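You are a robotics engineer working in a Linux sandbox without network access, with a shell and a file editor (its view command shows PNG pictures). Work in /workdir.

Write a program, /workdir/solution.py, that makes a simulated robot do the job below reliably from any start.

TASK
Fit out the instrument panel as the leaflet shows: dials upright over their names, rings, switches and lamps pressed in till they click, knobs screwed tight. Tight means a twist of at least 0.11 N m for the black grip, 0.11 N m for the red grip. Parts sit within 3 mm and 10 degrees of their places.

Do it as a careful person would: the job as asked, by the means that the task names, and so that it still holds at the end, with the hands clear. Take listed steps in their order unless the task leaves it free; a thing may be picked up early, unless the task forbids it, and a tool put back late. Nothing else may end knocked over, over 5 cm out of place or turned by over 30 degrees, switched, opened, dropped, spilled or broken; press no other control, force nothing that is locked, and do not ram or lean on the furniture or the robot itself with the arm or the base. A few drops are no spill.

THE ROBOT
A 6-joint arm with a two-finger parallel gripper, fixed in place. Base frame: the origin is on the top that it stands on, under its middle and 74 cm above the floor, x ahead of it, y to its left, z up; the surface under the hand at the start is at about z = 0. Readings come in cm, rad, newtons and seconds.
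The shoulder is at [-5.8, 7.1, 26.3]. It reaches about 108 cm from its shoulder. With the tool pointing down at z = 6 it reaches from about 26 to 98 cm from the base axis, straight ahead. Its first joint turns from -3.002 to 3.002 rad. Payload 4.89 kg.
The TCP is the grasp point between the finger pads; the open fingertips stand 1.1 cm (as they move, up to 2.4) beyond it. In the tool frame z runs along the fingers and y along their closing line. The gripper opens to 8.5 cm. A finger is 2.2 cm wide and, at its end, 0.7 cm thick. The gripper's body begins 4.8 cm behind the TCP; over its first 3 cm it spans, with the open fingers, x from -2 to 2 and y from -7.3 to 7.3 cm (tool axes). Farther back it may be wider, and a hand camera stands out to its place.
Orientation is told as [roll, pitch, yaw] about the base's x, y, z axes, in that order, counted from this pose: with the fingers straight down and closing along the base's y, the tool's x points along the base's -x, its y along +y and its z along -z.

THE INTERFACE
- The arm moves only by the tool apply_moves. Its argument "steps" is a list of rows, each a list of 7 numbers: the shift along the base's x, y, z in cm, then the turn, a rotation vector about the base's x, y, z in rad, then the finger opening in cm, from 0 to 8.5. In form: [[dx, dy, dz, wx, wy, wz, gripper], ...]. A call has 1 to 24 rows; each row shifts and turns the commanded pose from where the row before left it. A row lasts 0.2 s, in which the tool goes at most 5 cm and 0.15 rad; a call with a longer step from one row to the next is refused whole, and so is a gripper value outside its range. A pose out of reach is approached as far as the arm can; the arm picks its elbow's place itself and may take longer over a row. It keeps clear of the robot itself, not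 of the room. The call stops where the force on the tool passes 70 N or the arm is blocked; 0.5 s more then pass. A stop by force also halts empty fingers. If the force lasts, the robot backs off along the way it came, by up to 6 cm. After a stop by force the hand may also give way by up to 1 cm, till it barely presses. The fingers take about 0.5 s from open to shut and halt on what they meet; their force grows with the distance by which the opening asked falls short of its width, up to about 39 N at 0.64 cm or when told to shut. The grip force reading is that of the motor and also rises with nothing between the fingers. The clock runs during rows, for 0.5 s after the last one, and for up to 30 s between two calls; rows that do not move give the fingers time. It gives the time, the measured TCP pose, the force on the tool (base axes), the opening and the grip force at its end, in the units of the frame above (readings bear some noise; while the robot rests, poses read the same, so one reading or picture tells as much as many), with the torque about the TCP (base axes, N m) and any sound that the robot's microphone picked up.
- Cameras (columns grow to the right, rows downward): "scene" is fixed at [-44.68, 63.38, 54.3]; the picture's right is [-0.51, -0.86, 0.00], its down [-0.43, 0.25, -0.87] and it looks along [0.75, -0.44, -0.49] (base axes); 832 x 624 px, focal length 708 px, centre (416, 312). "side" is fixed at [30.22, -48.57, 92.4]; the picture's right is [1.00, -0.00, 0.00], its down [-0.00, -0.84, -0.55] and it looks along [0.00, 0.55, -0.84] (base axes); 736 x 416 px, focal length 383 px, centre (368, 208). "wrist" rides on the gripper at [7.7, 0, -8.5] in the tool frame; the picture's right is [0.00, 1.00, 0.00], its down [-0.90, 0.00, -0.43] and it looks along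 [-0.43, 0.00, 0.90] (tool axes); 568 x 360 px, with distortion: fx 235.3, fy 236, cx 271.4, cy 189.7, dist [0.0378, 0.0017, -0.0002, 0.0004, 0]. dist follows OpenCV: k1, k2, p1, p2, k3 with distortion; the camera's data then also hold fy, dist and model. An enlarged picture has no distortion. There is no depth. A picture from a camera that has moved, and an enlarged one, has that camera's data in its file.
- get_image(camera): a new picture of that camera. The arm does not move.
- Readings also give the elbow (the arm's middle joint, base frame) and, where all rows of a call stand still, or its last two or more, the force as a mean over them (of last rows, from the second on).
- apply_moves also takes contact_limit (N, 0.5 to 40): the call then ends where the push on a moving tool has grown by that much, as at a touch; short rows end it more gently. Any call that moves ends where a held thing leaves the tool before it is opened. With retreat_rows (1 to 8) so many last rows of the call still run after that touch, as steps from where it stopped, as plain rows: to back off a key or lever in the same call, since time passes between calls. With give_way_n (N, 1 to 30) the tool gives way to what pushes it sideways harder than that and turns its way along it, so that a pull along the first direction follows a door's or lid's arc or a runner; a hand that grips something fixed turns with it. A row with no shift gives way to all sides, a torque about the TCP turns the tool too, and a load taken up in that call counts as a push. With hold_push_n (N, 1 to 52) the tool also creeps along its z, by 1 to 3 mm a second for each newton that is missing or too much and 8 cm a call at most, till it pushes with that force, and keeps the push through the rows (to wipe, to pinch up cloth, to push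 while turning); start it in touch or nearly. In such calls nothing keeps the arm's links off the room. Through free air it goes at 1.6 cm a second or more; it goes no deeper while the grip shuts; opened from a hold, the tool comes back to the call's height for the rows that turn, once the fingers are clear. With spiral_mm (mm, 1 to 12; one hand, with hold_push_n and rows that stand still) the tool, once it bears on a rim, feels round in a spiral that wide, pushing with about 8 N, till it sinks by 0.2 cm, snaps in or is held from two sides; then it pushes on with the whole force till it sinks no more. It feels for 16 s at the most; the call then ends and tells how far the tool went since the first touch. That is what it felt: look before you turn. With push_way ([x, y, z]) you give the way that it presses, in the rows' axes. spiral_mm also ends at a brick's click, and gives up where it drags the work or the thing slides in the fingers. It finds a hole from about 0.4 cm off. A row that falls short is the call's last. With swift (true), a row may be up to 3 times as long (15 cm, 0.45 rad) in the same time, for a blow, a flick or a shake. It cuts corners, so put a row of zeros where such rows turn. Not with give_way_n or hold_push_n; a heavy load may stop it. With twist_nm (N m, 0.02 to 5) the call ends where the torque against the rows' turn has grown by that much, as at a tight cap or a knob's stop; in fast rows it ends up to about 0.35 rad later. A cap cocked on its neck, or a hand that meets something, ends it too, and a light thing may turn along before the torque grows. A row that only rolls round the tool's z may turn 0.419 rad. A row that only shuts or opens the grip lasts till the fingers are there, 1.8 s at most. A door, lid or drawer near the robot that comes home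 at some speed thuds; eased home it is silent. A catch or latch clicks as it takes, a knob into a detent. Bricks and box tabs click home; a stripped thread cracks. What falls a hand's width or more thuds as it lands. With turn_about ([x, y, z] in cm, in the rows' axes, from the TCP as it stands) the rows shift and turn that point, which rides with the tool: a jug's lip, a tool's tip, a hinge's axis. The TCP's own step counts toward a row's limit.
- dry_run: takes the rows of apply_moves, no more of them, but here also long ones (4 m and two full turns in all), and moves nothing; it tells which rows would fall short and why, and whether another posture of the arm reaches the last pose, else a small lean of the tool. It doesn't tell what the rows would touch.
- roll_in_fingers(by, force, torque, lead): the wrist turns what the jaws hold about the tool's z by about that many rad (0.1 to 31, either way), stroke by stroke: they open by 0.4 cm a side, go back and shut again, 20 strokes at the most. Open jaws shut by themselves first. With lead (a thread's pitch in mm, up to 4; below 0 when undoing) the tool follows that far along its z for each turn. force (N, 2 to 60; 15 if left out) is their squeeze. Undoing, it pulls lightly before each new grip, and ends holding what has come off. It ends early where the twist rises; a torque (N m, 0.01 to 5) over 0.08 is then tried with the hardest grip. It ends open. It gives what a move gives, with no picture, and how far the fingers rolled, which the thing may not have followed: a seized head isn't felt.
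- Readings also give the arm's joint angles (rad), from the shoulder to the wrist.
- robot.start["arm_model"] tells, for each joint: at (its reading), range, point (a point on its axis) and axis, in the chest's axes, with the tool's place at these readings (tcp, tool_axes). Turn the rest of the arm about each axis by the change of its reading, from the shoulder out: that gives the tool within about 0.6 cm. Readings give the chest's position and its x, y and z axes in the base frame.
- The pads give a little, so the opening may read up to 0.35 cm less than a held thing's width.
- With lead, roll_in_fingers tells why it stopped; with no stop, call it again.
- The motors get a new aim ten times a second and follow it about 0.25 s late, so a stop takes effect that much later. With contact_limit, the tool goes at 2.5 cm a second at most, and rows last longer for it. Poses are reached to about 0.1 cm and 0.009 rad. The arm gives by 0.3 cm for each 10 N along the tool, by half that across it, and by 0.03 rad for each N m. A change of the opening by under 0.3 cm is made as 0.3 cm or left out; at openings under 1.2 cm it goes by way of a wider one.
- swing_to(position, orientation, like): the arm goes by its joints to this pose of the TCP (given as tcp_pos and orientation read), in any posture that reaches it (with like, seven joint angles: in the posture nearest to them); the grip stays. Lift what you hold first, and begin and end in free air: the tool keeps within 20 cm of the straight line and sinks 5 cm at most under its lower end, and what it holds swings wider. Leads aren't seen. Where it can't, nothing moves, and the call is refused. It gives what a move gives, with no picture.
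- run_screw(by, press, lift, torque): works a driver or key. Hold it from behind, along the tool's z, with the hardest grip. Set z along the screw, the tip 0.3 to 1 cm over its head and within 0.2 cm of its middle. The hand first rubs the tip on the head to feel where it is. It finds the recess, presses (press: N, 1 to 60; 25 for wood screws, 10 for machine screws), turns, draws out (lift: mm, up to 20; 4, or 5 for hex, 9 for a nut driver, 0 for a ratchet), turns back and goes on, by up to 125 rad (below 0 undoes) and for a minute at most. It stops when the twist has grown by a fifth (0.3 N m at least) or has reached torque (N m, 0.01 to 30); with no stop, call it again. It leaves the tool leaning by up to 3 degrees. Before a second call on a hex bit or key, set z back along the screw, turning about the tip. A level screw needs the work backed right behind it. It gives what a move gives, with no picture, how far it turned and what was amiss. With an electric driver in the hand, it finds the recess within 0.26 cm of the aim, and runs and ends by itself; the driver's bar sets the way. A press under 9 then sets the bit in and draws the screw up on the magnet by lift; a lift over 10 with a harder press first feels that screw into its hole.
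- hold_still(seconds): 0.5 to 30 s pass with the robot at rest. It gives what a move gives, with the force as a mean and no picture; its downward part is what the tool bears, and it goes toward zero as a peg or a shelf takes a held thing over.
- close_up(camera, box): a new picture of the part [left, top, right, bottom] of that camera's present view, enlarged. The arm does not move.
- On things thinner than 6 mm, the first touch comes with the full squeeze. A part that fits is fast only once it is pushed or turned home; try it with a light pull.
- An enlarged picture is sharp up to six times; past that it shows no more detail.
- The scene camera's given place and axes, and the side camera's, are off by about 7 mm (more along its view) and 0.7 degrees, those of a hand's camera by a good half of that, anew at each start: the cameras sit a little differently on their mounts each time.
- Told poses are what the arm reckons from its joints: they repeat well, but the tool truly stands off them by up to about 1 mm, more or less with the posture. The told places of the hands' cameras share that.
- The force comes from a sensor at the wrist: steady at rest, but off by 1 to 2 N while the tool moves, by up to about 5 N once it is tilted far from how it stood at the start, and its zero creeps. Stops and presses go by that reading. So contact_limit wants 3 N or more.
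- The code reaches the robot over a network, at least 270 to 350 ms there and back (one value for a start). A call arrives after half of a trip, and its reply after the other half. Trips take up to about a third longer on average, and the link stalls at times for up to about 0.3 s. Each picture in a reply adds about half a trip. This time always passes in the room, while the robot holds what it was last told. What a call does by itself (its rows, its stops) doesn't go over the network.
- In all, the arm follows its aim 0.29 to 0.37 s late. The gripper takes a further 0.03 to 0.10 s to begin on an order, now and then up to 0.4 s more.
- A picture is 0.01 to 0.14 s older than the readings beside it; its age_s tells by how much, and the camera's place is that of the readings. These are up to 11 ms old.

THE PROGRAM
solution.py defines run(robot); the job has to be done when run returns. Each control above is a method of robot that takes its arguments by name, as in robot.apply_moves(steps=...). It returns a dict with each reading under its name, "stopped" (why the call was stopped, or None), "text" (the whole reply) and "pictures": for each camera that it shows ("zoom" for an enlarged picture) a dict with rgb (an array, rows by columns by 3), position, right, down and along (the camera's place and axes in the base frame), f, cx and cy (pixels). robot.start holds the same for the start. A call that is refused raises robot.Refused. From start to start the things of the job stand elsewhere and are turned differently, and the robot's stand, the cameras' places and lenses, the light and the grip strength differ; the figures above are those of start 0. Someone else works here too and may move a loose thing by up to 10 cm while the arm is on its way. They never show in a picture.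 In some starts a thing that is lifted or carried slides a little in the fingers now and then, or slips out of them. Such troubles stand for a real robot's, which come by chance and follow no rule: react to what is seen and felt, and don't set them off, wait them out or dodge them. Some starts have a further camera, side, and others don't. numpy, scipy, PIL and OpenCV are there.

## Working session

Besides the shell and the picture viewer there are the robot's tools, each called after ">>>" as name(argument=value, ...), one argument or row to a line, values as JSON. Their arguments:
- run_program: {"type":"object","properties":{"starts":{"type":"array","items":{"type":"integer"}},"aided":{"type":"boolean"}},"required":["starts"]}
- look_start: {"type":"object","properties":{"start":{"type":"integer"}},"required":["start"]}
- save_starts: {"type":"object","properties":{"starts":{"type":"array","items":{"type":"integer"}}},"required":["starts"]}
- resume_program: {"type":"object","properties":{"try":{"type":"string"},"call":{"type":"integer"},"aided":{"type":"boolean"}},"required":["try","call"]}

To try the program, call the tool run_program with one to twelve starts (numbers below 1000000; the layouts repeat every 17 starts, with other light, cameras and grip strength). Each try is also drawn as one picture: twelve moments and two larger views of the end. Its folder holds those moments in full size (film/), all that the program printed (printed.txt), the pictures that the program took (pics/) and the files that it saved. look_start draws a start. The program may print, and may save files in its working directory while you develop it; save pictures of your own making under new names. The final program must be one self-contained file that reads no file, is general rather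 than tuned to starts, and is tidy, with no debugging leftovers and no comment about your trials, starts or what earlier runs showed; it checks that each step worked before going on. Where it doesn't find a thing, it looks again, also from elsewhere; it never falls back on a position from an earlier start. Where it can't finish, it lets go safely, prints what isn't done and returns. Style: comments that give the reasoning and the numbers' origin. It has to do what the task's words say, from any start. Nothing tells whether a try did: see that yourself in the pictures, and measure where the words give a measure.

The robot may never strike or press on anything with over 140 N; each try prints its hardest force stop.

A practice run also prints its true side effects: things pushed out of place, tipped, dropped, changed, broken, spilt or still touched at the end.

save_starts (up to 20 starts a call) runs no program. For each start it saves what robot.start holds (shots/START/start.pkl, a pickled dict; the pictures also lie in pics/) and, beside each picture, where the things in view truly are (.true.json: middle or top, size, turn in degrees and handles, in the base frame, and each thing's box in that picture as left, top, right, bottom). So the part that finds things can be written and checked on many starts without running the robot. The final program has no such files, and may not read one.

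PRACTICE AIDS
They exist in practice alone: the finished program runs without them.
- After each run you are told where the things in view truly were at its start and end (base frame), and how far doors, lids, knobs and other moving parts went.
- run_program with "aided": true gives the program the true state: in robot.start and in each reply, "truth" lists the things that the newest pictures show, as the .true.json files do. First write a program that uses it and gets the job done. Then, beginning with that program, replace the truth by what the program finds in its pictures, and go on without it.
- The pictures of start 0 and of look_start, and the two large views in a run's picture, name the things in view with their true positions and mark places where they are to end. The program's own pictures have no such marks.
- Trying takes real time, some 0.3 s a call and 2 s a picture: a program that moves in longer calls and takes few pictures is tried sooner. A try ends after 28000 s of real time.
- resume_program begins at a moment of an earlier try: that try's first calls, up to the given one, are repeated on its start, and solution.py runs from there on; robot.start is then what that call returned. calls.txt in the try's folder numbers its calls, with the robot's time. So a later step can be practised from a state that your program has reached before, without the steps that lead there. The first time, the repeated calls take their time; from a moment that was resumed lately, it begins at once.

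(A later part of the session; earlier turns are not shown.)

```bash
cd /workdir && ls && wc -l src/*.py && cat src/60_fitter.py
```

```text
__pycache__
bak
build.sh
dev
pics
runs
shots
solution.py
src
start0
     7 src/00_head.py
   148 src/10_geom.py
   304 src/20_arm.py
   206 src/25_room.py
   142 src/30_panel.py
   317 src/40_parts.py
   163 src/45_fallen.py
   229 src/50_bench.py
   585 src/60_fitter.py
    18 src/70_job.py
  2119 total


# ---------------------------------------------------------------------------------------------
# Fetching and fitting
# ---------------------------------------------------------------------------------------------

# How each kind of part is handled, measured from pictures and by touch:
#   tips   the fingertips' height when it is picked up
#   rise   how much higher it stands in its seat
#   entry  how far it goes down into or onto its seat (a knob: before it is turned)
Handling = namedtuple("Handling", "tips rise entry")
HANDLING = {"gauge": Handling(2.36, 1.8, 2.1), "ring": Handling(0.4, 4.0, 1.3), "toggle": Handling(2.2, 1.9, 1.4),
            "lens": Handling(2.65, 1.9, 1.2), "key": Handling(2.8, 2.3, 1.4), "knob": Handling(0.3, 6.3, 0.6)}
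# What clicks in is pressed from above with the fingertips: on the ring's band, or either side of the
# lever.  A dome takes one fingertip alone, since two that share its top chatter on it.  These are
# the opening, how far the hand stands aside, and the height of the pressed surface when home.
PRESSES = {"ring": (4.2, 0.0, 5.62), "toggle": (1.25, 0.0, 5.05), "lens": (1.3, 1.0, 5.75)}
KEYED = ("gauge", "toggle", "key")      # these must keep their turn
HOVER = 1.6         # the last stop over a seat: room for a part that has slid down in the fingers
HOME = 0.4          # a part that stands no higher than this is in its seat; on a rim it stands 0.6 to 2.2 high
FEEL, CREEP = 0.25, 0.13    # cm a row where a touch is possible, and where it is sure: the impact grows with the speed
ALL_ROUND = np.arange(24) * np.pi / 12
LEANS = (0.0, 0.2, -0.2, 0.35, -0.35, 0.5, -0.5, 0.65, -0.65, 0.8, -0.8, 0.95)
# What to put up with, in rising order: a swing to the wrist's other posture, a leaning hand, setting a
# part down to grip it anew, and a swing with the part in hand, which takes it 30 cm high.
SWING_COST, LEAN_COST, REGRIP_COST, LOADED_SWING_COST = 1.0, 2.5, 4.5, 9.0
Way = namedtuple("Way", "cost pose back posture gap part", defaults=[None])


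def measure(view, part, white):
    """Fits one expected part."""
    if part.kind == "gauge":        # in its seat, a ring may cover the dial's edge
        return fit_gauge(view, part.xy, part.z, 1.95 if part.z else 2.4)
    if part.kind == "ring":
        return fit_ring(view, part.xy, part.z)
    return fit_outline(view, part, white, turns=(-0.15, 0.0, 0.15))


def askew(seen, part, degrees):
    """A seat leaves a part no room to shift, but one that stands high on the rim looks 0.7 cm off and more."""
    return (seen.name != part.name or abs(wrap(seen.angle - part.angle)) > np.radians(degrees)
            or np.linalg.norm(seen.xy - part.xy) > 0.6)


def headings_for(part):
    """The jaws close square to a part's axis, and on the flats of toggle and key."""
    if part.kind in ("toggle", "key") or part.endwise:
        return np.arctan2(*part.R[1::-1, part.across]) + np.array([0.5, -0.5]) * np.pi
    headings = np.arctan2(*part.R[1::-1, 2]) + ALL_ROUND
    return headings[abs(unit(headings + np.pi / 2) @ part.R[:2, 2]) < 0.13]


def tips_drop(width, lean):
    """How far the fingertips' lowest corner is below the TCP."""
    return tip_reach(width) * np.cos(lean) + 1.1 * abs(np.sin(lean))


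def grasp_pose(part, heading, lean=0.0):
    """The pose whose fingertips reach 0.7 cm below the place where the part is best held, but stay off
    what it lies on.  A leaning finger has a corner lowest, and bears best with that corner under the place."""
    place = part.hold if part.endwise else part.placed(np.array([0, 0, HANDLING[part.kind].tips + 0.7]))
    p = place - Pose((0, 0, 0), heading, lean).R @ [-1.1 * np.clip(lean / 0.8, -1, 1), 0, tip_reach(part.width)]
    return Pose(at_height(p, max(place[2] - 0.7, part.foot + 0.2) + tips_drop(part.width, lean)), heading, lean)


def righted(part, grasp):
    """A fallen part and the grasp on it, as they are once the hand's lean has turned it upright.  The
    hand turns it by 1.8 rad at the most, so one that is upside down only gets onto its side."""
    if not part.fallen or part.endwise:
        return part, grasp
    tip, z = np.arctan2(part.R[:2, 2] @ unit(grasp.heading), part.R[2, 2]), part.z
    if abs(tip) > 1.9:
        tip, z = tip - np.sign(tip) * np.pi / 2, part.middle[2] - part.width / 2
    turn = Rotation.from_rotvec(-tip * grasp.R[:, 1])
    return (Part(part.name, part.xy, grasp.heading + (1 - part.across) * np.pi / 2, part.score, z),
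            Pose(part.middle + turn.apply(grasp.p - part.middle), grasp.heading, grasp.lean - tip))


def carried(grasp, part, xy, turn, z=0.0):
    """The tool's pose that takes a part, gripped at `grasp`, to another place, turn and height.  If the
    fingers reach below where a stem begins, they stay that much higher and the part drops the rest."""
    width, (part, grasp) = part.width, righted(part, grasp)
    lowest = RACK_TOP * (part.kind in ON_RACKS) + 0.1 + tips_drop(width, grasp.lean)
    p = at_height(xy + turn2(turn) @ (grasp.p[:2] - part.xy), z + max(grasp.p[2] - part.z, lowest))
    return Pose(p, grasp.heading + turn, grasp.lean)


def stands_up(part, grasp):
    """Whether the hand can stand a part on the bench: it has no stem, and the lean stays within bounds."""
    return part.kind not in ON_RACKS and not part.endwise and min(LEANS) <= righted(part, grasp)[1].lean <= max(LEANS)


def on_bench(grasp, part, xy, turn):
    """The tool's pose that puts a part on the bench: upright if it can, else as it lay."""
    if stands_up(part, grasp):
        return carried(grasp, part, xy, turn)
    p = at_height(xy + turn2(turn) @ (grasp.p[:2] - part.xy), grasp.p[2] - part.foot)
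    return Pose(p, grasp.heading + turn, grasp.lean)


class Fitter:
    def __init__(self, robot):
        self.arm = Arm(robot)
        self.kin, self.mover = self.arm.kin, Mover(self.arm)
        self.bench = Bench(self.arm, self.mover)
        self.held = None        # the part in the hand, as it stood when it was gripped
        self.taken = None       # the way by which it was taken, with the tool's pose at the grip
        self.tried = []         # the grips tried in this step
        self.astray = None      # a part that was let go in its seat, till it has passed its check
        self.lost = None        # the name of a part that may have fallen, and where to look first

    # --- Choosing ways -------------------------------------------------------------------------

    def ways(self, pose, gaps, solids, height, plumb=None):
        """The ways to come down to a pose from `height` above it, in either posture.  Down to `plumb`
        above it, a leaning hand may come along its fingers.  The cost counts the joints' travel, and
        things that stand within 0.8 cm beside the fingers."""
        up, back = np.array([0.0, 0.0, 1.0]), -pose.R[:, 2]
        for posture in (USUAL, FLIPPED):
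            joints = self.kin.allows(pose, posture, 0.03)
            if joints is None:
                continue
            for straight in (height, 3.0, plumb) if plumb and pose.lean else (height,):
                path = [pose.shifted(straight * up), pose.shifted(straight * up + (height - straight) / back[2] * back)]
                if (all(self.kin.allows(step, posture, 0.03) is not None for step in path)
                        and clearance(self.mover.skin(between(pose, path[0], 4) + between(*path, 4), OPEN),
                                      self.mover.solids) > 1.3):
                    break
            else:
                continue
            moving = 0.08 * abs(joints - self.arm.reading["joint angles"]).max()
            for choice, gap in enumerate(gaps):
                skin = hand_points(gap) @ pose.R.T + pose.p
                body = skin[hand_points(gap)[:, 2] < -6]    # its points lie far enough apart to miss a stud
                if clearance(skin, solids) > 0.05 and skin[:, 2].min() > 0.1 and clearance(body, self.bench.studs) > 1:
                    room = np.array([solid.distance(skin + 0.6 * up).min() for solid in solids])
                    yield Way(moving + 0.5 * choice + 4 * (np.maximum(0.8 - room, 0) ** 2).sum(),
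                              pose, path, posture, gap)

    def go_above(self, ways, gap=None):
        """Goes to the top of the cheapest way that the robot's dry run passes all along, also 4 mm
        nearer to its base, which leaves room to correct the aim.  Returns that way, or None."""
        ways, swing = list(ways), SWING_COST if self.held is None else LOADED_SWING_COST
        for _ in range(min(len(ways), 60)):
            way = ways.pop(np.argmin([way.cost + swing * (way.posture != self.arm.posture) for way in ways]))
            inward = at_height(-0.4 * unit(self.kin.bearing(way.pose.p)), 0.0)
            then = [way.back[0], way.pose] + [pose.shifted(inward) for pose in (way.pose, *way.back)]
            if self.mover.reach(way.back[-1], way.posture, gap, then):
                return way
        return None

    def around_seat(self, seat, but=None):
        return [solid for solid in self.bench.obstacles(but) if -0.3 < solid.distance(at_height(seat, 4.0)) < 22]

    def ways_to_seat(self, part, grasp, seat):
        """The ways to bring a part, gripped at `grasp`, to its seat.  Only an upright hand turns a knob,
        and a fallen part that can stand on the bench gets a proper grip there first."""
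        if (part.kind == "knob" and grasp.lean) or (part.fallen and part.kind not in ON_RACKS) or part.endwise:
            return []
        how, solids = HANDLING[part.kind], self.around_seat(seat, part)
        turns = ALL_ROUND - grasp.heading
        if part.kind in KEYED:
            turns = self.bench.panel.angle - righted(part, grasp)[0].angle + np.pi * np.arange(1 + part.fallen)
        return [way for turn in turns for way in self.ways(carried(grasp, part, seat, turn, how.rise),
                                                           [part.width + 0.9], solids, how.entry + HOVER)]

    def ways_to_pick(self, part, seat, leans):
        """The ways to pick a part up, with the cost of getting it into its seat."""
        solids = [solid for solid in self.bench.obstacles(but=part) if solid.distance(part.middle) < 22]
        gaps, onward = [part.width + 1.3, part.width + 0.7], {}
        plumb = 3.0 if part.kind in ON_RACKS or part.z else 0.5     # a stem has to be drawn out straight
        for lean in leans:
            for heading in headings_for(part):
                for way in self.ways(grasp_pose(part, heading, lean), gaps, solids, OVER_ALL + 0.3 - part.foot, plumb):
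                    key = (heading * (part.kind in KEYED or part.fallen), lean)
                    if key not in onward:
                        onward[key] = self.ways_to_seat(part, way.pose, seat)
                    later = [to.cost + LOADED_SWING_COST * (to.posture != way.posture) for to in onward[key]]
                    if stands_up(part, way.pose):
                        later.append(REGRIP_COST)
                    elif part.fallen:       # it can at least be moved to where the hand has room to lean
                        later.append(3 * REGRIP_COST)
                    if later:
                        leaning = LEAN_COST * (lean != 0) + 3 * (lean ** 2 + righted(part, way.pose)[1].lean ** 2)
                        yield way._replace(cost=way.cost + leaning + min(later) + 3 * (part.score < SURE[part.kind]),
                                           part=part)

    # --- Picking up ----------------------------------------------------------------------------

    def close_look(self, part):
        around = at_height(level_grid(part.xy, part.radius + 1.0, part.radius + 1.0), part.middle[2])
        return measure(self.arm.look(around), part, self.bench.white)

    def holds(self, part):
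        return abs(self.arm.width - part.width) < 0.3

    def go_to_pick(self, parts, seat):
        """Goes over the handiest of the parts.  The hand leans only where an upright one doesn't get at
        any: close to the arm's base, or at the end of its reach.  Grips that have failed cost more.  Returns
        the way, or None."""
        for leans, limit in ((LEANS[:1], LEAN_COST + 1), (LEANS, np.inf)):
            ways = [way._replace(cost=way.cost + sum(2.0 for pose in self.tried
                                                     if np.linalg.norm(pose.p - way.pose.p) < 2
                                                     and abs(wrap(pose.heading - way.pose.heading)) < 0.8))
                    for part in parts for way in self.ways_to_pick(part, seat, leans)]
            way = self.go_above((way for way in ways if way.cost < limit), OPEN)
            if way is not None:
                self.tried.append(way.pose)
                return way
        return None

    def pick(self, name, seat):
        """Picks up a part of this name.  Things may have been moved since they were last seen, so
        the grip is aimed by pictures from right above, and planned anew if they differ."""
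        near = None
        for _ in range(8):
            if not self.bench.search([name], near):
                self.lost = name, self.bench.panel.origin if near is None else near
                raise Trouble("it was not found")
            parts = self.bench.named(name)
            if name not in ("bezel ring", "toggle"):
                parts = [max(parts, key=lambda part: part.score)]
            way = self.go_to_pick(parts, seat)
            if way is None:     # the part, or what seems to be in the way, may have been misread
                near = parts[0].xy
                self.bench.forget_around(near)
                continue
            part = way.part
            near = part.xy
            self.bench.look()
            seen = self.close_look(next((new for new in self.bench.named(name)
                                         if np.linalg.norm(new.xy - near) < 2), part))
            self.bench.forget(part)
            if seen.score < 0.92 * SURE[seen.kind]:
                continue
            self.bench.parts.append(seen)
            aimed = grasp_pose(seen, way.pose.heading + (seen.angle - part.angle) * (seen.kind in ("toggle", "key")),
                               way.pose.lean)
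            skin = hand_points(way.gap) @ aimed.R.T + aimed.p
            if (seen.name == name and np.linalg.norm(seen.xy - part.xy) < 0.6
                    and clearance(skin, self.bench.obstacles(but=seen)) > 0):
                if self.grip(seen, aimed, way):
                    return
        raise Trouble("it could not be gripped")

    def recover(self, seat):
        """Finds the lost part and picks it up, unless it has landed where the usual search sees it."""
< truncated lines 270-309 >
...self.held, self.astray, self.lost = part, None, None
        # A part in a rack or seat pulls the hand to its middle, and is drawn out from there so as not to rub.
        pull = (arm.p - pose.p) @ pose.R[:, 1] * pose.R[:, 1]
        self.taken = way._replace(pose=Pose(arm.p - pull, pose.heading, pose.lean), back=path)
        self.mover.load = (part.body - pose.p) @ pose.R
        drawn = pose.shifted(pull + [0, 0, min(2.0, path[0].p[2] - pose.p[2])])
        arm.go(pose.shifted(pull), drawn, step=0.6, rest=0)
        self.back_out([step.shifted(pull) for step in path])
        if not self.holds(part):
            raise Trouble("it was lost in lifting")
        return True

    def let_go(self, gap):
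        self.arm.jaws(gap)
        self.held, self.mover.load = None, np.zeros((0, 3))

    # --- Putting down --------------------------------------------------------------------------

    def rise(self, z):
        """Straight up.  Fingers that pressed on something may be told that they have lost it."""
        for _ in range(3):
            if self.arm.go(self.arm.pose.at(z)):
                return
        raise Trouble("the hand cannot rise")

    def touch_down(self, z):
        """Creeps straight down to a height at most; True if the tool met something.  A stop with the
        arm blocked elsewhere is no touch to push on from."""
        through = self.arm.go(self.arm.pose.at(z), step=CREEP, contact_limit=5, rest=0)
        return not through and "blocked" not in self.arm.reading["text"]

    def ease(self):
        """Takes a push off the tool, down to about 3 N, so that nothing jumps when the jaws open."""
        if self.arm.force[2] > 4:
            self.arm.go(self.arm.pose.shifted([0, 0, 0.03 * (self.arm.force[2] - 3)]))

    def caught(self):
        """Whether the held part is held from both sides.  A move of 3 mm to either side meets with
        over 9 N in all in a seat, and with 4 N of friction at most on a rim."""
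        arm = self.arm
        pose, pushes = arm.pose, []
        for side in (1, -1):
            arm.go(pose.shifted(0.3 * side * pose.R[:, 1]), step=CREEP, rest=2)
            pushes.append(-side * arm.force @ pose.R[:, 1])
        arm.go(pose)
        return sum(pushes) > 7

    def insert(self, way, push=True):
        """Lowers the held part from the top of a way into a seat.  If it stops high, a push takes it over
        a chamfer; else it is on the rim, where a spiral finds the hole, or it has slid down in the
        fingers and is in all the same.  Without `push` it has to go right in, to the 0.25 cm at most
        that an unclicked part stands high."""
        arm, how, home = self.arm, HANDLING[self.held.kind], way.pose.p[2]
        hover = way.pose.at(home + how.entry + HOVER)
        arm.heard = ""
        arm.settle(hover)
        inside = self.touch_down(home - 0.6) and (push or arm.p[2] < home + 0.3)
        for search in ({}, {"spiral_mm": 5}):
            if inside and arm.p[2] > home + HOME and self.holds(self.held):
                arm.rows(arm.still(5), hold_push_n=10, push_way=[0, 0, -1], **search)
        self.ease()
        if self.clicked():      # a part that snaps home may leave the fingers with that
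            return
        if inside and np.linalg.norm(arm.p - way.pose.p) > HOME:
            overlap = SHAPES[self.held.kind][:, 2].max() - how.tips     # it cannot have slid further than this
            inside = arm.p[2] - home < overlap + 0.25 and self.caught()
        if not inside or not self.holds(self.held):
            self.rise(hover.p[2])
            raise Trouble("it did not go into its seat")

    def lay(self, way, part):
        """Comes down a way till the held part rests, and leaves it there as `part`.  One that had fallen
        may settle any way up."""
        self.arm.go(way.back[0], way.pose.shifted([0, 0, -0.6]), step=CREEP, contact_limit=5, rest=0)
        if self.arm.p[2] < way.pose.p[2] + HOVER:
            if self.held.fallen:
                self.lost = part.name, part.xy
            else:
                self.bench.parts.append(part)
            self.let_go(way.gap)
        self.back_out(way.back)

    def put_on_bench(self):
        """Puts the held part on a free spot that an upright hand comes down to in either posture.  One
        that had fallen gets room for a leaning hand."""
        part, grasp = self.held, self.taken.pose
        solids = self.bench.obstacles()
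        spots = self.bench.panel.to_base(level_grid((0, -8), (46, 14), 2.0).reshape(-1, 2))
        room = np.min([solid.distance(at_height(spots, 1.0)) for solid in solids], axis=0) - part.radius
        costs = np.linalg.norm(spots - self.arm.p[:2], axis=1) + 10 * np.maximum((12 if part.fallen else 5) - room, 0)
        gaps = [part.width + 1.0]
        handy = (spot for spot in spots[np.argsort(costs)]
                 if all(self.kin.allows(Pose(at_height(spot, z), self.kin.bearing(spot) + 1.2), posture, 0.1)
                        is not None for posture in (USUAL, FLIPPED) for z in (2.0, 15.0)))
        for spot in islice(handy, 12):
            way = self.go_above(way for turn in ALL_ROUND[::2]
                                for way in self.ways(on_bench(grasp, part, spot, turn), gaps, solids, OVER_ALL + 0.3))
            if way is not None:
                self.lay(way, Part(part.name, spot, part.angle + way.pose.heading - grasp.heading, part.score))
            if self.held is None:
                return

    def put_back(self):
        """Puts the held part back where it was taken from."""
        part, way = self.held, self.taken
        if not self.mover.reach(way.back[-1], way.posture):
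            return
        if part.fallen or (part.kind not in ON_RACKS and not part.z):
            return self.lay(way, part)
        self.arm.go(way.back[0])
        self.insert(way)
        self.let_go(way.gap)
        if part.z:
            self.astray = part
        else:
            self.bench.parts.append(part)
        self.back_out(way.back)

    def put_away(self):
        """Frees the hand.  A part with a stem stands only in its rack."""
        if not self.holds(self.held):
            self.lost = self.held.name, self.arm.p[:2]
            self.let_go(self.arm.width)
        if self.held is not None and (self.held.kind not in ON_RACKS or self.held.fallen):
            self.put_on_bench()
        if self.held is not None:
            self.put_back()
        if self.held is not None:
            raise Trouble("there is no place to set it down")

    # --- Fitting -------------------------------------------------------------------------------

    def clicked(self):
        return re.search(r"heard:.*(snap|click)", self.arm.heard) is not None

    def press(self, part):
        """Presses a seated part from above, harder and harder, till it clicks."""
        arm = self.arm
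        gap, aside, top = PRESSES[part.kind]
        # A toggle's head leaves room beside its lever only along its long side.
        headings = part.angle + np.array([0, np.pi]) if part.kind == "toggle" else arm.pose.heading + ALL_ROUND
        poses = [Pose(at_height(part.xy + side * aside * unit(heading + np.pi / 2), top + tip_reach(gap)), heading)
                 for heading in headings for side in ((1, -1) if aside else (0,))]
        # The arm gives outwards under load, which a single finger bears best if it is the inner one.
        way = self.go_above((way._replace(cost=way.cost - 0.4 * self.kin.radius(pose.p)) for pose in poses
                             for way in self.ways(pose, [gap], self.around_seat(part.xy), 3.5)), gap)
        if way is None:
            raise Trouble("there is no way to press it")
        if abs(arm.width - gap) > 0.3:
            arm.jaws(gap)
        arm.settle(way.pose.shifted([0, 0, 1.2]))
        # Unclicked, a part stands up to 0.25 cm high; whatever is met much sooner is not to be forced.
        if self.touch_down(way.pose.p[2] - 0.4) and arm.p[2] < way.pose.p[2] + 0.8:
            for force in (24, 37, 50):      # push fits take 45 N at the most
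                if not self.clicked():
                    arm.rows(arm.still(6), hold_push_n=force)
        self.rise(way.back[-1].p[2])
        if not self.clicked():
            raise Trouble("it did not click")

    def roll(self, by, torque=0.22):
        """Turns a knob along its thread (M6, pitch 1 mm), up to twice the twist that the task asks
        for.  Returns how far, and why it stopped."""
        reply = self.arm.call("roll_in_fingers", by=by, force=15, torque=torque, lead=1.0 if by > 0 else -1.0)
        self.arm.resync()
        self.arm.gap = 0.0 if "still held" in reply["text"] else self.arm.width
        rolled = re.search(r"fingers rolled: ([-\d.]+)", reply["text"])
        return abs(float(rolled.group(1))) if rolled else 0.0, "".join(re.findall(r"stopped:.*", reply["text"]))

    def screw(self, way):
        """Turns a knob down its stud.  The stud has six turns of thread; a knob that is tight before
        four is cross-threaded, and is taken off again."""
        arm, rolled, why = self.arm, 0.0, ""
        slid = arm.p[2] - way.pose.p[2]
        if abs(slid) > HOME:    # after one turn the jaws are open, and can take the knob at its proper depth
            rolled, why = self.roll(2 * np.pi)
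            arm.go(arm.pose.shifted([0, 0, -slid]), step=CREEP, contact_limit=5)
        while not why and rolled < 60:
            more, why = self.roll(24)
            rolled += max(more, 1.0)
        tight = "rose to the torque" in why and rolled > 25
        if tight or "still held" not in self.roll(-31, 0.3)[1]:
            self.let_go(way.gap)
        self.rise(way.back[-1].p[2] + 1.0)
        if not tight:
            raise Trouble("it did not get tight")

    def seen_in_seat(self, part):
        """Looks at a part in its seat; in glare or shade also from other sides, and takes the best look."""
        looks = [self.close_look(part)]
        for turn in (0.0, 1.6, -1.6):
            if (looks[-1].score < SURE[part.kind]
                    and self.bench.go_over_panel(self.bench.panel.from_base(part.xy), 13, turn)):
                looks.append(self.close_look(part))
        best = max(looks, key=lambda seen: seen.score)
        return best if best.score > 0.7 * SURE[part.kind] else None

    def inspect(self, part):
        """A part that has been let go must be within half the turn allowed."""
        self.astray = self.seen_in_seat(part)
        if self.astray is None:
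            self.lost = part.name, part.xy
            raise Trouble("it is not to be seen in its seat")
        if askew(self.astray, part, 5):
            raise Trouble("it sits askew")

    def check_dial(self, seat):
        """A ring that rubs on its way down may turn the dial.  Then it comes off again, and the dial's
        step is taken up anew, from a look at the bare dial.  A ring that has tipped and lies across
        the dial has to be found first."""
        dial = min(self.bench.fitted, key=lambda part: np.linalg.norm(part.xy - seat))
        seen = self.seen_in_seat(dial)
        if seen is not None and askew(seen, dial, 7):
            self.retake(seat)
            if self.held is None:
                raise Trouble("it is not in its seat")
            self.put_away()
            self.bench.fitted.remove(dial)
            self.bench.left.insert(0, (dial.name, self.bench.left[0][1]))
            self.inspect(dial)
            raise Trouble("it turned its dial")

    def retake(self, seat):
        """Grips the part that was let go in its seat, if it is still there."""
        way = self.go_to_pick([self.astray], seat)
        if way is None:
            raise Trouble("there is no way to take it out again")
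        if not self.grip(self.astray, way.pose, way):
            self.astray, self.lost = None, (self.astray.name, seat)

    def bring(self, name, seat):
        """Gets a part of this name over its seat, and returns the way down."""
        for _ in range(6):
            if self.held is None and self.astray is not None:
                self.retake(seat)
            if self.held is None and self.lost is not None:
                self.recover(seat)
            if self.held is None:
                self.pick(name, seat)
            if self.held.name == name:
                way = self.go_above(way for way in self.ways_to_seat(self.held, self.taken.pose, seat)
                                    if way.posture == self.arm.posture or self.held.kind in ON_RACKS)
                if way is not None and self.holds(self.held):
                    return way
            self.put_away()
        raise Trouble("its seat is out of reach")

    def fit(self, name, seat, again):
        """A ring that meets its dial has most likely slid in the fingers, and a push would tip it.  So it
        is only pushed once a new grip has been tried."""
        way = self.bring(name, seat)
        part = Part(name, seat, self.bench.panel.angle, self.held.score, HANDLING[self.held.kind].rise)
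        self.insert(way, push=again or part.kind != "ring")
        if part.kind == "knob":
            self.screw(way)
        else:
            self.astray = part
            self.let_go(way.gap)
            self.rise(OVER_ALL + 1.5)
            if part.kind not in PRESSES:
                self.inspect(part)
            elif not self.clicked():
                if part.kind == "ring":
                    self.check_dial(seat)
                self.press(part)
        self.astray, self.tried = None, []
        self.bench.fitted.append(part)

    def work(self):
        """Does the steps in their order, with four tries for each.  After a trouble the part is gripped
        anew, which also mends a grip gone askew."""
        troubles = []
        while self.bench.left:
            name, seat = step = self.bench.left[0]
            try:
                self.fit(name, self.bench.panel.to_base(seat), again=step in troubles)
                self.bench.left.pop(0)
            except Trouble:
                troubles.append(step)
                if troubles.count(step) == 4:
                    raise
                if self.held is not None:
                    with suppress(Trouble):
                        self.put_away()

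    def withdraw(self):
        """Ends with an empty hand, well over the panel."""
        with suppress(Trouble):
            if self.held is not None:
                self.put_away()
        with suppress(Trouble):
            if self.held is not None:
                height = self.arm.p[2]
                self.arm.go(self.arm.pose.at(0.0), step=FEEL, contact_limit=5)
                self.let_go(self.arm.width + 1.0)
                self.rise(height)
            for posture in (self.arm.posture, USUAL) if self.bench.panel is not None else ():
                if any(self.bench.go_over_panel((0, 0), 20, turn, posture) for turn in ALL_ROUND[::3]):
                    break
```

```bash
cd /workdir && cat src/00_head.py src/20_arm.py && cat dev/exp17.py dev/res17.py
```

```text
"""Fits out the instrument panel in the leaflet's order: dials, rings, switches, lamps, knobs, key.

The seats have less play than the cameras' stated errors, so the panel is first measured from several
sides with the hand camera, which is calibrated in the same fit.  Each part is looked at again just
before it is gripped, lowered into its seat by touch, and checked: dials and the key by a picture,
push fits by their click, knobs by their twist.  A part that is lost on the way is searched for.
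"""


# ---------------------------------------------------------------------------------------------
# The arm
# ---------------------------------------------------------------------------------------------

OPEN = 8.5
ROW_SHIFT, ROW_TURN, ROWS = 4.6, 0.14, 24   # a little under the interface's limits for a row
USUAL, FLIPPED = 1, -1                      # the wrist's two postures: the sign of its middle joint
MAST = (-8.0, -17.0)                        # the mast on the robot's own stand
PARTS_TOP = 7.6                             # of all parts, loose or fitted, the knobs end highest
# What the readings may be off by, with the sizes that are stated for it: the hand camera's place and
# turn in its own axes, then the zeros of the four joints between the first and the last.
ERROR_SIZES = np.array([0.4] * 3 + [0.007] * 3 + [0.003] * 4)


def tip_reach(gap):
    """How far the fingertips stand beyond the TCP, as felt by touching the bench."""
    return float(np.interp(gap, [0, 1.8, 3.0, 5.0, 6.5, 8.5], [2.35, 2.35, 2.28, 2.0, 1.7, 1.08]))


class Kinematics:
    """Closed-form joint angles, with the lengths taken from the robot's own arm model."""

    def __init__(self, start):
        model = start["arm_model"]
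        chest = np.array(start["chest position"])
        point, axis = np.array(model["point"]) + chest, np.array(model["axis"])
        side = axis[1]

        def length(a, b):
            d = point[b] - point[a]
            return np.linalg.norm(d - side * (d @ side))

        self.shoulder = point[0]
        self.upper, self.fore = length(1, 3), length(3, 4)
        self.offset = (point[5] - point[0]) @ side
        self.wrist, self.hand = abs(axis[5:7] @ (np.array(model["tcp"]) + chest - point[5]))
        self.low, self.high = np.array(model["range"]).T
        self.tall = []      # solids high enough for the forearm and the wrist to meet

    def radius(self, p):
        return float(np.linalg.norm(p[:2] - self.shoulder[:2]))

    def bearing(self, p):
        return float(np.arctan2(p[1] - self.shoulder[1], p[0] - self.shoulder[0]))

    def joints(self, pose, posture):
        """The seven joint readings for a pose, or None if the links cannot span it."""
        along = pose.R[:, 2]
        centre = pose.p - self.hand * along
        if self.radius(centre) <= self.offset:
            return None
        q1 = self.bearing(centre) - np.arcsin(self.offset / self.radius(centre))
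        out, side = at_height(unit(q1), 0.0), at_height(unit(q1 + np.pi / 2), 0.0)
        link = posture * np.cross(along, side)
        link /= np.linalg.norm(link) + 1e-9
        end = centre - self.wrist * link - self.shoulder
        x, z = end @ out, end[2]
        cos3 = (x * x + z * z - self.upper ** 2 - self.fore ** 2) / (2 * self.upper * self.fore)
        if abs(cos3) > 1:
            return None
        q3 = np.arccos(cos3)
        q2 = np.arctan2(x, z) - np.arctan2(self.fore * np.sin(q3), self.upper + self.fore * cos3)
        middle = (self.low[4] + self.high[4]) / 2
        q4 = middle + wrap(q2 + q3 - np.arctan2(-link[2], link @ out) - middle)
        q5 = np.arctan2(along @ np.cross(side, link), along @ side)
        q6 = np.arctan2(-pose.R[:, 0] @ np.cross(along, link), -pose.R[:, 0] @ link)
        return np.array([q1, q2, 0.0, q3, q4, q5, q6])

    def place(self, q):
        """TCP and tool axes for joint readings."""
        out, side = at_height(unit(q[0]), 0.0), at_height(unit(q[0] + np.pi / 2), 0.0)
        up = np.array([0.0, 0.0, 1.0])
        pitch = q[1] + q[3] - q[4]
        link = out * np.cos(pitch) - up * np.sin(pitch)
        along = side * np.cos(q[5]) + np.cross(side, link) * np.sin(q[5])
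        x = -link * np.cos(q[6]) - np.cross(along, link) * np.sin(q[6])
        p = (self.shoulder + self.upper * (out * np.sin(q[1]) + up * np.cos(q[1]))
             + self.fore * (out * np.sin(q[1] + q[3]) + up * np.cos(q[1] + q[3]))
             + self.offset * side + self.wrist * link + self.hand * along)
        return p, np.stack([x, np.cross(along, x), along], 1)

    def stands_off(self, q, errors):
        """The level shift and the turn that take the tool from its told pose to its true one."""
        (p, R), (true_p, true_R) = self.place(q), self.place(q + np.insert(errors[6:], [0, 1, 4], 0.0))
        return at_height(true_p - p, 0.0), true_R @ R.T

    def allows(self, pose, posture, spare=0.0):
        """Joint readings if the pose is within the joints' ranges, with the arm off itself and the room.

        By dry runs, the forearm meets the shoulder once the elbow is bent beyond 2.79 rad, and
        the wrist does once its centre is within 19 to 20 cm of the first axis.  An elbow of at
        least 0.25 rad leaves some stretch for small corrections."""
        q = self.joints(pose, posture)
        if q is None or not 0.25 + spare <= q[3] <= 2.77 - spare / 4:
            return None
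        if self.radius(pose.p - self.hand * pose.R[:, 2]) < 20.0 + 4 * spare:
            return None
        margin = np.array([0.05, 0.05, 0.0, 0.0, 0.04, 0.05, 0.13]) + spare * np.array([1, 1, 0, 0, 0.3, 1, 1])
        if ((q < self.low + margin) | (q > self.high - margin)).any():
            return None
        out, side, up = turn3(q[0]).T
        elbow = self.shoulder + self.upper * (out * np.sin(q[1]) + up * np.cos(q[1]))
        # Leaning back, the upper arm (radius 6.5) may meet the mast (radius 3.5) on the stand.
        upper = np.linspace(self.shoulder, elbow, 5)[:, None] + np.array([0.0, 7.0, 14.0])[:, None] * side
        if np.linalg.norm(upper[..., :2] - MAST, axis=-1).min() < 10.5:
            return None
        # The forearm's end and the wrist (radius 5.5) are level with the top of the leaflet when the hand
        # is low, and with a hand that leans far they come down to the parts.
        fore = out * np.sin(q[1] + q[3]) + up * np.cos(q[1] + q[3])
        across = np.array([-3.0, 2.0, 8.0, self.offset])[:, None] * side
        wrist = elbow + self.fore * fore + np.r_[across, [-7 * fore, -14 * fore]]
        room = min([wrist[:, 2].min() - PARTS_TOP] + [solid.distance(wrist).min() for solid in self.tall])
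        return q if room > 6.5 + 8 * spare else None


class HandView(View):
    """A picture from the hand camera, taken as the arm stands now."""

    def __init__(self, picture, arm):
        super().__init__(picture)
        self.kin, self.joints, self.gap = arm.kin, np.array(arm.reading["joint angles"]), arm.width
        self.told_c, self.told_R = self.c, self.R
        self.tool_R = self.R @ arm.camera_axes.T
        self.tool_p = self.c - self.tool_R @ arm.camera_at
        self.correct(arm.errors)

    def correct(self, errors):
        self.shift, turn = self.kin.stands_off(self.joints, errors)
        self.c = self.tool_p + self.shift + turn @ (self.told_c + self.told_R @ errors[:3] - self.tool_p)
        self.R = turn @ self.told_R @ Rotation.from_rotvec(errors[3:6]).as_matrix()
        return self

    @cached_property
    def hand(self):
        """The pixels that the fingers and the gripper's body take up."""
        mask = np.zeros(self.rgb.shape[:2], np.uint8)
        reach, half = tip_reach(self.gap), self.gap / 2
        pad = [(x, y, z) for x in (-1.15, 1.15) for y in (half - 0.03, half + 1.45) for z in (reach + 0.05, reach - 4)]
        link = [(x, y, z) for x in (-2, 2) for y, z in ((half, reach - 3.7), (half + 3.3, reach - 4), (7, -7), (0, -7))]
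        body = [(x, y, z) for x in (-2.1, 2.1) for y in (0, 4) for z in (-4.6, -7)]
        for corners in (pad, link, body):
            for side in (1, -1):
                uv = self.project(np.array(corners) * [1, side, 1] @ self.tool_R.T + self.tool_p + self.shift)
                cv2.fillConvexPoly(mask, cv2.convexHull(np.clip(uv, -9e3, 9e3).round().astype(np.int32)), 255)
        return mask

    def in_sight(self, points):
        return super().in_sight(points) & (sample(self.hand, self.project(points)) == 0)


class Arm:
    """Moves the tool to absolute poses and keeps the latest readings."""

    def __init__(self, robot):
        self.robot, self.reading = robot, robot.start
        self.kin = Kinematics(robot.start)
        self.gap = min(OPEN, robot.start["finger_gap"])
        self.errors, self.shift = np.zeros(len(ERROR_SIZES)), np.zeros(3)
        self.aim_p, self.aim_R = self.p, self.R
        self.heard = ""
        camera = View(robot.start["pictures"]["wrist"])
        self.camera_at = self.R.T @ (camera.c - self.p)
        self.camera_axes = self.R.T @ camera.R

    @property
    def p(self):
        return np.array(self.reading["tcp_pos"], float) + self.shift

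    @property
    def R(self):
        return tool_axes(self.reading["orientation"])

    @property
    def force(self):
        return np.array(self.reading.get("mean force", self.reading["contact_force"]), float)

    @property
    def width(self):
        return self.reading["finger_gap"]

    @property
    def posture(self):
        return USUAL if self.reading["joint angles"][5] > 0 else FLIPPED

    @property
    def pose(self):
        """The commanded pose."""
        heading = np.arctan2(-self.aim_R[0, 1], self.aim_R[1, 1])
        lean = np.arctan2(self.aim_R[2, 0], -self.aim_R[2, 2])
        return Pose(self.aim_p, heading, lean)

    def ask(self, name, **arguments):
        try:
            return getattr(self.robot, name)(**arguments)
        except self.robot.Refused as refusal:
            raise Trouble(f"{name} was refused ({refusal})") from None

    def call(self, name, **arguments):
        reply = self.ask(name, **arguments)
        self.reading = reply
        self.heard += reply["text"]
        self.correct(self.errors)
        return reply

    def correct(self, errors):
        """Counts the measured and the commanded place from where the tool truly stands."""
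        shift, _ = self.kin.stands_off(np.array(self.reading["joint angles"]), errors)
        self.aim_p = self.aim_p + shift - self.shift
        self.errors, self.shift = errors, shift

    def resync(self):
        self.aim_p, self.aim_R = self.p, self.R

    def rows(self, rows, **options):
        """Runs rows of any number; True if they all ran as asked.

        Rows count from the commanded pose, which the replies don't tell, so it is tracked here.
        Under load it lies beyond the measured one by the arm's give: 0.3 cm for 10 N along the
        tool.  A reading in free air that is off by more than the arm's accuracy resets it."""
        for first in range(0, len(rows), ROWS):
            part = np.array(rows[first:first + ROWS], float)
            before = self.aim_p
            reply = self.call("apply_moves", steps=part.tolist(), **options)
            self.gap = part[-1, 6]
            self.aim_p = self.aim_p + part[:, :3].sum(0)
            for row in part:
                self.aim_R = Rotation.from_rotvec(row[3:6]).as_matrix() @ self.aim_R
            if "on the row's line" in reply["text"] and not part[:, 3:6].any() and part[:, :3].any():
                way = (self.aim_p - before) / np.linalg.norm(self.aim_p - before)
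                self.aim_p = before + way * ((self.p - before) @ way)
            elif reply["stopped"] or "out of reach" in reply["text"]:
                self.resync()
            elif "hold_push_n" in options:
                self.aim_p = self.p - [0, 0, 0.03 * self.force[2]]
            elif np.linalg.norm(self.force) < 3 and not part[-1, :6].any():
                if np.linalg.norm(self.p - self.aim_p) > 0.16:
                    self.aim_p = self.p
                if Rotation.from_matrix(self.R @ self.aim_R.T).magnitude() > 0.016:
                    self.aim_R = self.R
            if reply["stopped"] or "out of reach" in reply["text"]:
                return False
        return True

    def in_reach(self, route, then=(), gap=None):
        """Asks the robot whether it can follow a route, thinned out to fit one call, and then more poses."""
        picks = np.unique(np.linspace(len(route) - 1, 0, min(len(route), ROWS - len(then))).round().astype(int))
        rows, p, R = [], self.aim_p, self.aim_R
        for pose in [route[i] for i in picks] + list(then):
            rows.append([*(pose.p - p), *Rotation.from_matrix(pose.R @ R.T).as_rotvec(),
                         self.gap if gap is None else gap])
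            p, R = pose.p, pose.R
        return "fall short" not in self.ask("dry_run", steps=np.array(rows).tolist())["text"]

    def rows_through(self, poses, gap=None, step=ROW_SHIFT):
        """Rows from the commanded pose through the given poses, each leg a straight line."""
        gap = self.gap if gap is None else gap
        rows, p, R = [], self.aim_p, self.aim_R
        for pose in poses:
            shift, turn = pose.p - p, Rotation.from_matrix(pose.R @ R.T).as_rotvec()
            count = int(max(1, np.ceil(np.linalg.norm(shift) / step), np.ceil(np.linalg.norm(turn) / ROW_TURN)))
            rows += [[*(shift / count), *(turn / count), gap]] * count
            p, R = pose.p, pose.R
        return rows

    def still(self, count=1, gap=None):
        return [[0, 0, 0, 0, 0, 0, self.gap if gap is None else gap]] * count

    def go(self, *poses, gap=None, step=ROW_SHIFT, rest=1, **options):
        return self.rows(self.rows_through(poses, gap, step) + self.still(rest, gap), **options)

    def jaws(self, gap, gently=False):
        """Gently, they shut in steps just over the gripper's least of 0.3 cm, and so meet a thing slowly."""
        steps = np.arange(gap + 0.35, self.gap - 0.3, 0.35)[::-1] if gently else []
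        self.rows([row for step in steps for row in self.still(1, step)] + self.still(3, gap))

    def settle(self, pose, within=0.035):
        """Goes to a pose close by, and takes out what the joints' friction leaves over."""
        self.go(pose)
        for _ in range(2):
            miss = pose.p - self.p
            if not within < np.linalg.norm(miss[:2]) < 0.5:
                break
            self.rows([[miss[0], miss[1], 0, 0, 0, 0, self.gap]] + self.still())

    def view_from(self, pose):
        """The hand camera as it would stand at a pose, without a picture."""
        right, down, along = (pose.R @ self.camera_axes).T
        return HandView(dict(self.robot.start["pictures"]["wrist"],
                             position=pose.p - self.shift + pose.R @ self.camera_at,
                             right=right, down=down, along=along), self)

    def look(self, around=None):
        """A picture from the hand camera; enlarged to hold the given points, if any."""
        if around is None:
            return HandView(self.ask("get_image", camera="wrist")["pictures"]["wrist"], self)
        whole = self.view_from(self.pose)
        uv = np.clip(whole.project(around).reshape(-1, 2), 0, whole.size)
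        # The picture keeps its shape, and gains no detail past six times.
        half = whole.size * np.clip((np.ptp(uv, axis=0) / whole.size).max(), 1 / 6, 0.9) / 2
        middle = np.clip((uv.min(0) + uv.max(0)) / 2, half, whole.size - half)
        box = [int(round(v)) for v in (*(middle - half), *(middle + half))]
        return HandView(self.ask("close_up", camera="wrist", box=box)["pictures"]["zoom"], self)

# practice only: many off-centre insertions, two ways of pushing in turn
RES=[]
def trial(s,way,v,off):
    arm,how,home=s.arm,HANDLING[s.held.kind],way.pose.p[2]
    hover=way.pose.at(home+how.entry+0.7).shifted(at_height(off,0.0)); arm.heard=''
    arm.go(hover); s.touch_down(home-0.6); stage=0
    high=lambda: arm.p[2]>home+HOME and s.holds(s.held) and not s.clicked()
    firm=lambda: arm.go(arm.pose.at(home-0.6),step=CREEP,contact_limit=12,rest=0)
    marks=[]
    def mark(t): marks.extend((t,int(x)) for x in re.findall(r'passed its limit at (\d+)',arm.reading['text']))
    mark('touch')
    if high():
        stage=1
        firm() if v else arm.rows(arm.still(5),hold_push_n=10,push_way=[0,0,-1])
        mark('shove')
    if high():
        stage=2; arm.rows(arm.still(5),hold_push_n=5 if v else 10,push_way=[0,0,-1],spiral_mm=5); mark('spiral')
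        if v and high(): stage=3; firm(); mark('firm')
    s.ease(); z=arm.p[2]-home
    RES.append((s.held.kind,v,float(np.linalg.norm(off)),stage,float(z),marks,s.clicked())); note('  T',RES[-1])
    if s.clicked() or not s.holds(s.held): return False
    if z<HOME: arm.go(arm.pose.shifted(at_height(0.015*arm.force[:2],0.0)),rest=0)
    s.rise(hover.p[2]); return s.holds(s.held)
def work(s):
    rng=np.random.default_rng(int(abs(s.bench.panel.origin[0]*1000))); EXTRA['res']=RES
    for i,n in ((0,12),(1,12),(2,12),(10,8),(11,8),(13,8),(14,8)):
        name,xy=STEPS[i]; seat=s.bench.panel.to_base(xy); s.tried=[]; s.astray=s.lost=None
        way=s.bring(name,seat); part=Part(name,seat,s.bench.panel.angle,1.0,HANDLING[s.held.kind].rise); ok=True
        for k in range(n):
            ok=trial(s,way,(k+i)%2,rng.uniform(0.12,0.45)*unit(rng.uniform(0,7)))
            if not ok: break
        if ok:
            with suppress(Trouble): s.insert(way)
        s.let_go(way.gap); s.rise(OVER_ALL+1.5); s.bench.fitted.append(part)
Fitter.work=work
import glob,pickle,sys,collections,numpy as np
S=collections.defaultdict(list)
for d in sorted(glob.glob('/workdir/runs/%s_*'%sys.argv[1])):
    R=pickle.load(open(d+'/extra.pkl','rb'))['res']
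    print(d[-5:],len(R),[(i,r[0][:3],r[1],round(r[2],2),r[5]) for i,r in enumerate(R) if r[5]])
    for r in R: S[r[0],r[1]].append(r)
for k,v in sorted(S.items()):
    print(k,len(v),'stages',np.bincount([r[3] for r in v],minlength=4).tolist(),'not in',sum(r[4]>0.4 and not r[6] for r in v),'spikes',sorted(x for r in v for _,x in r[5]))
```

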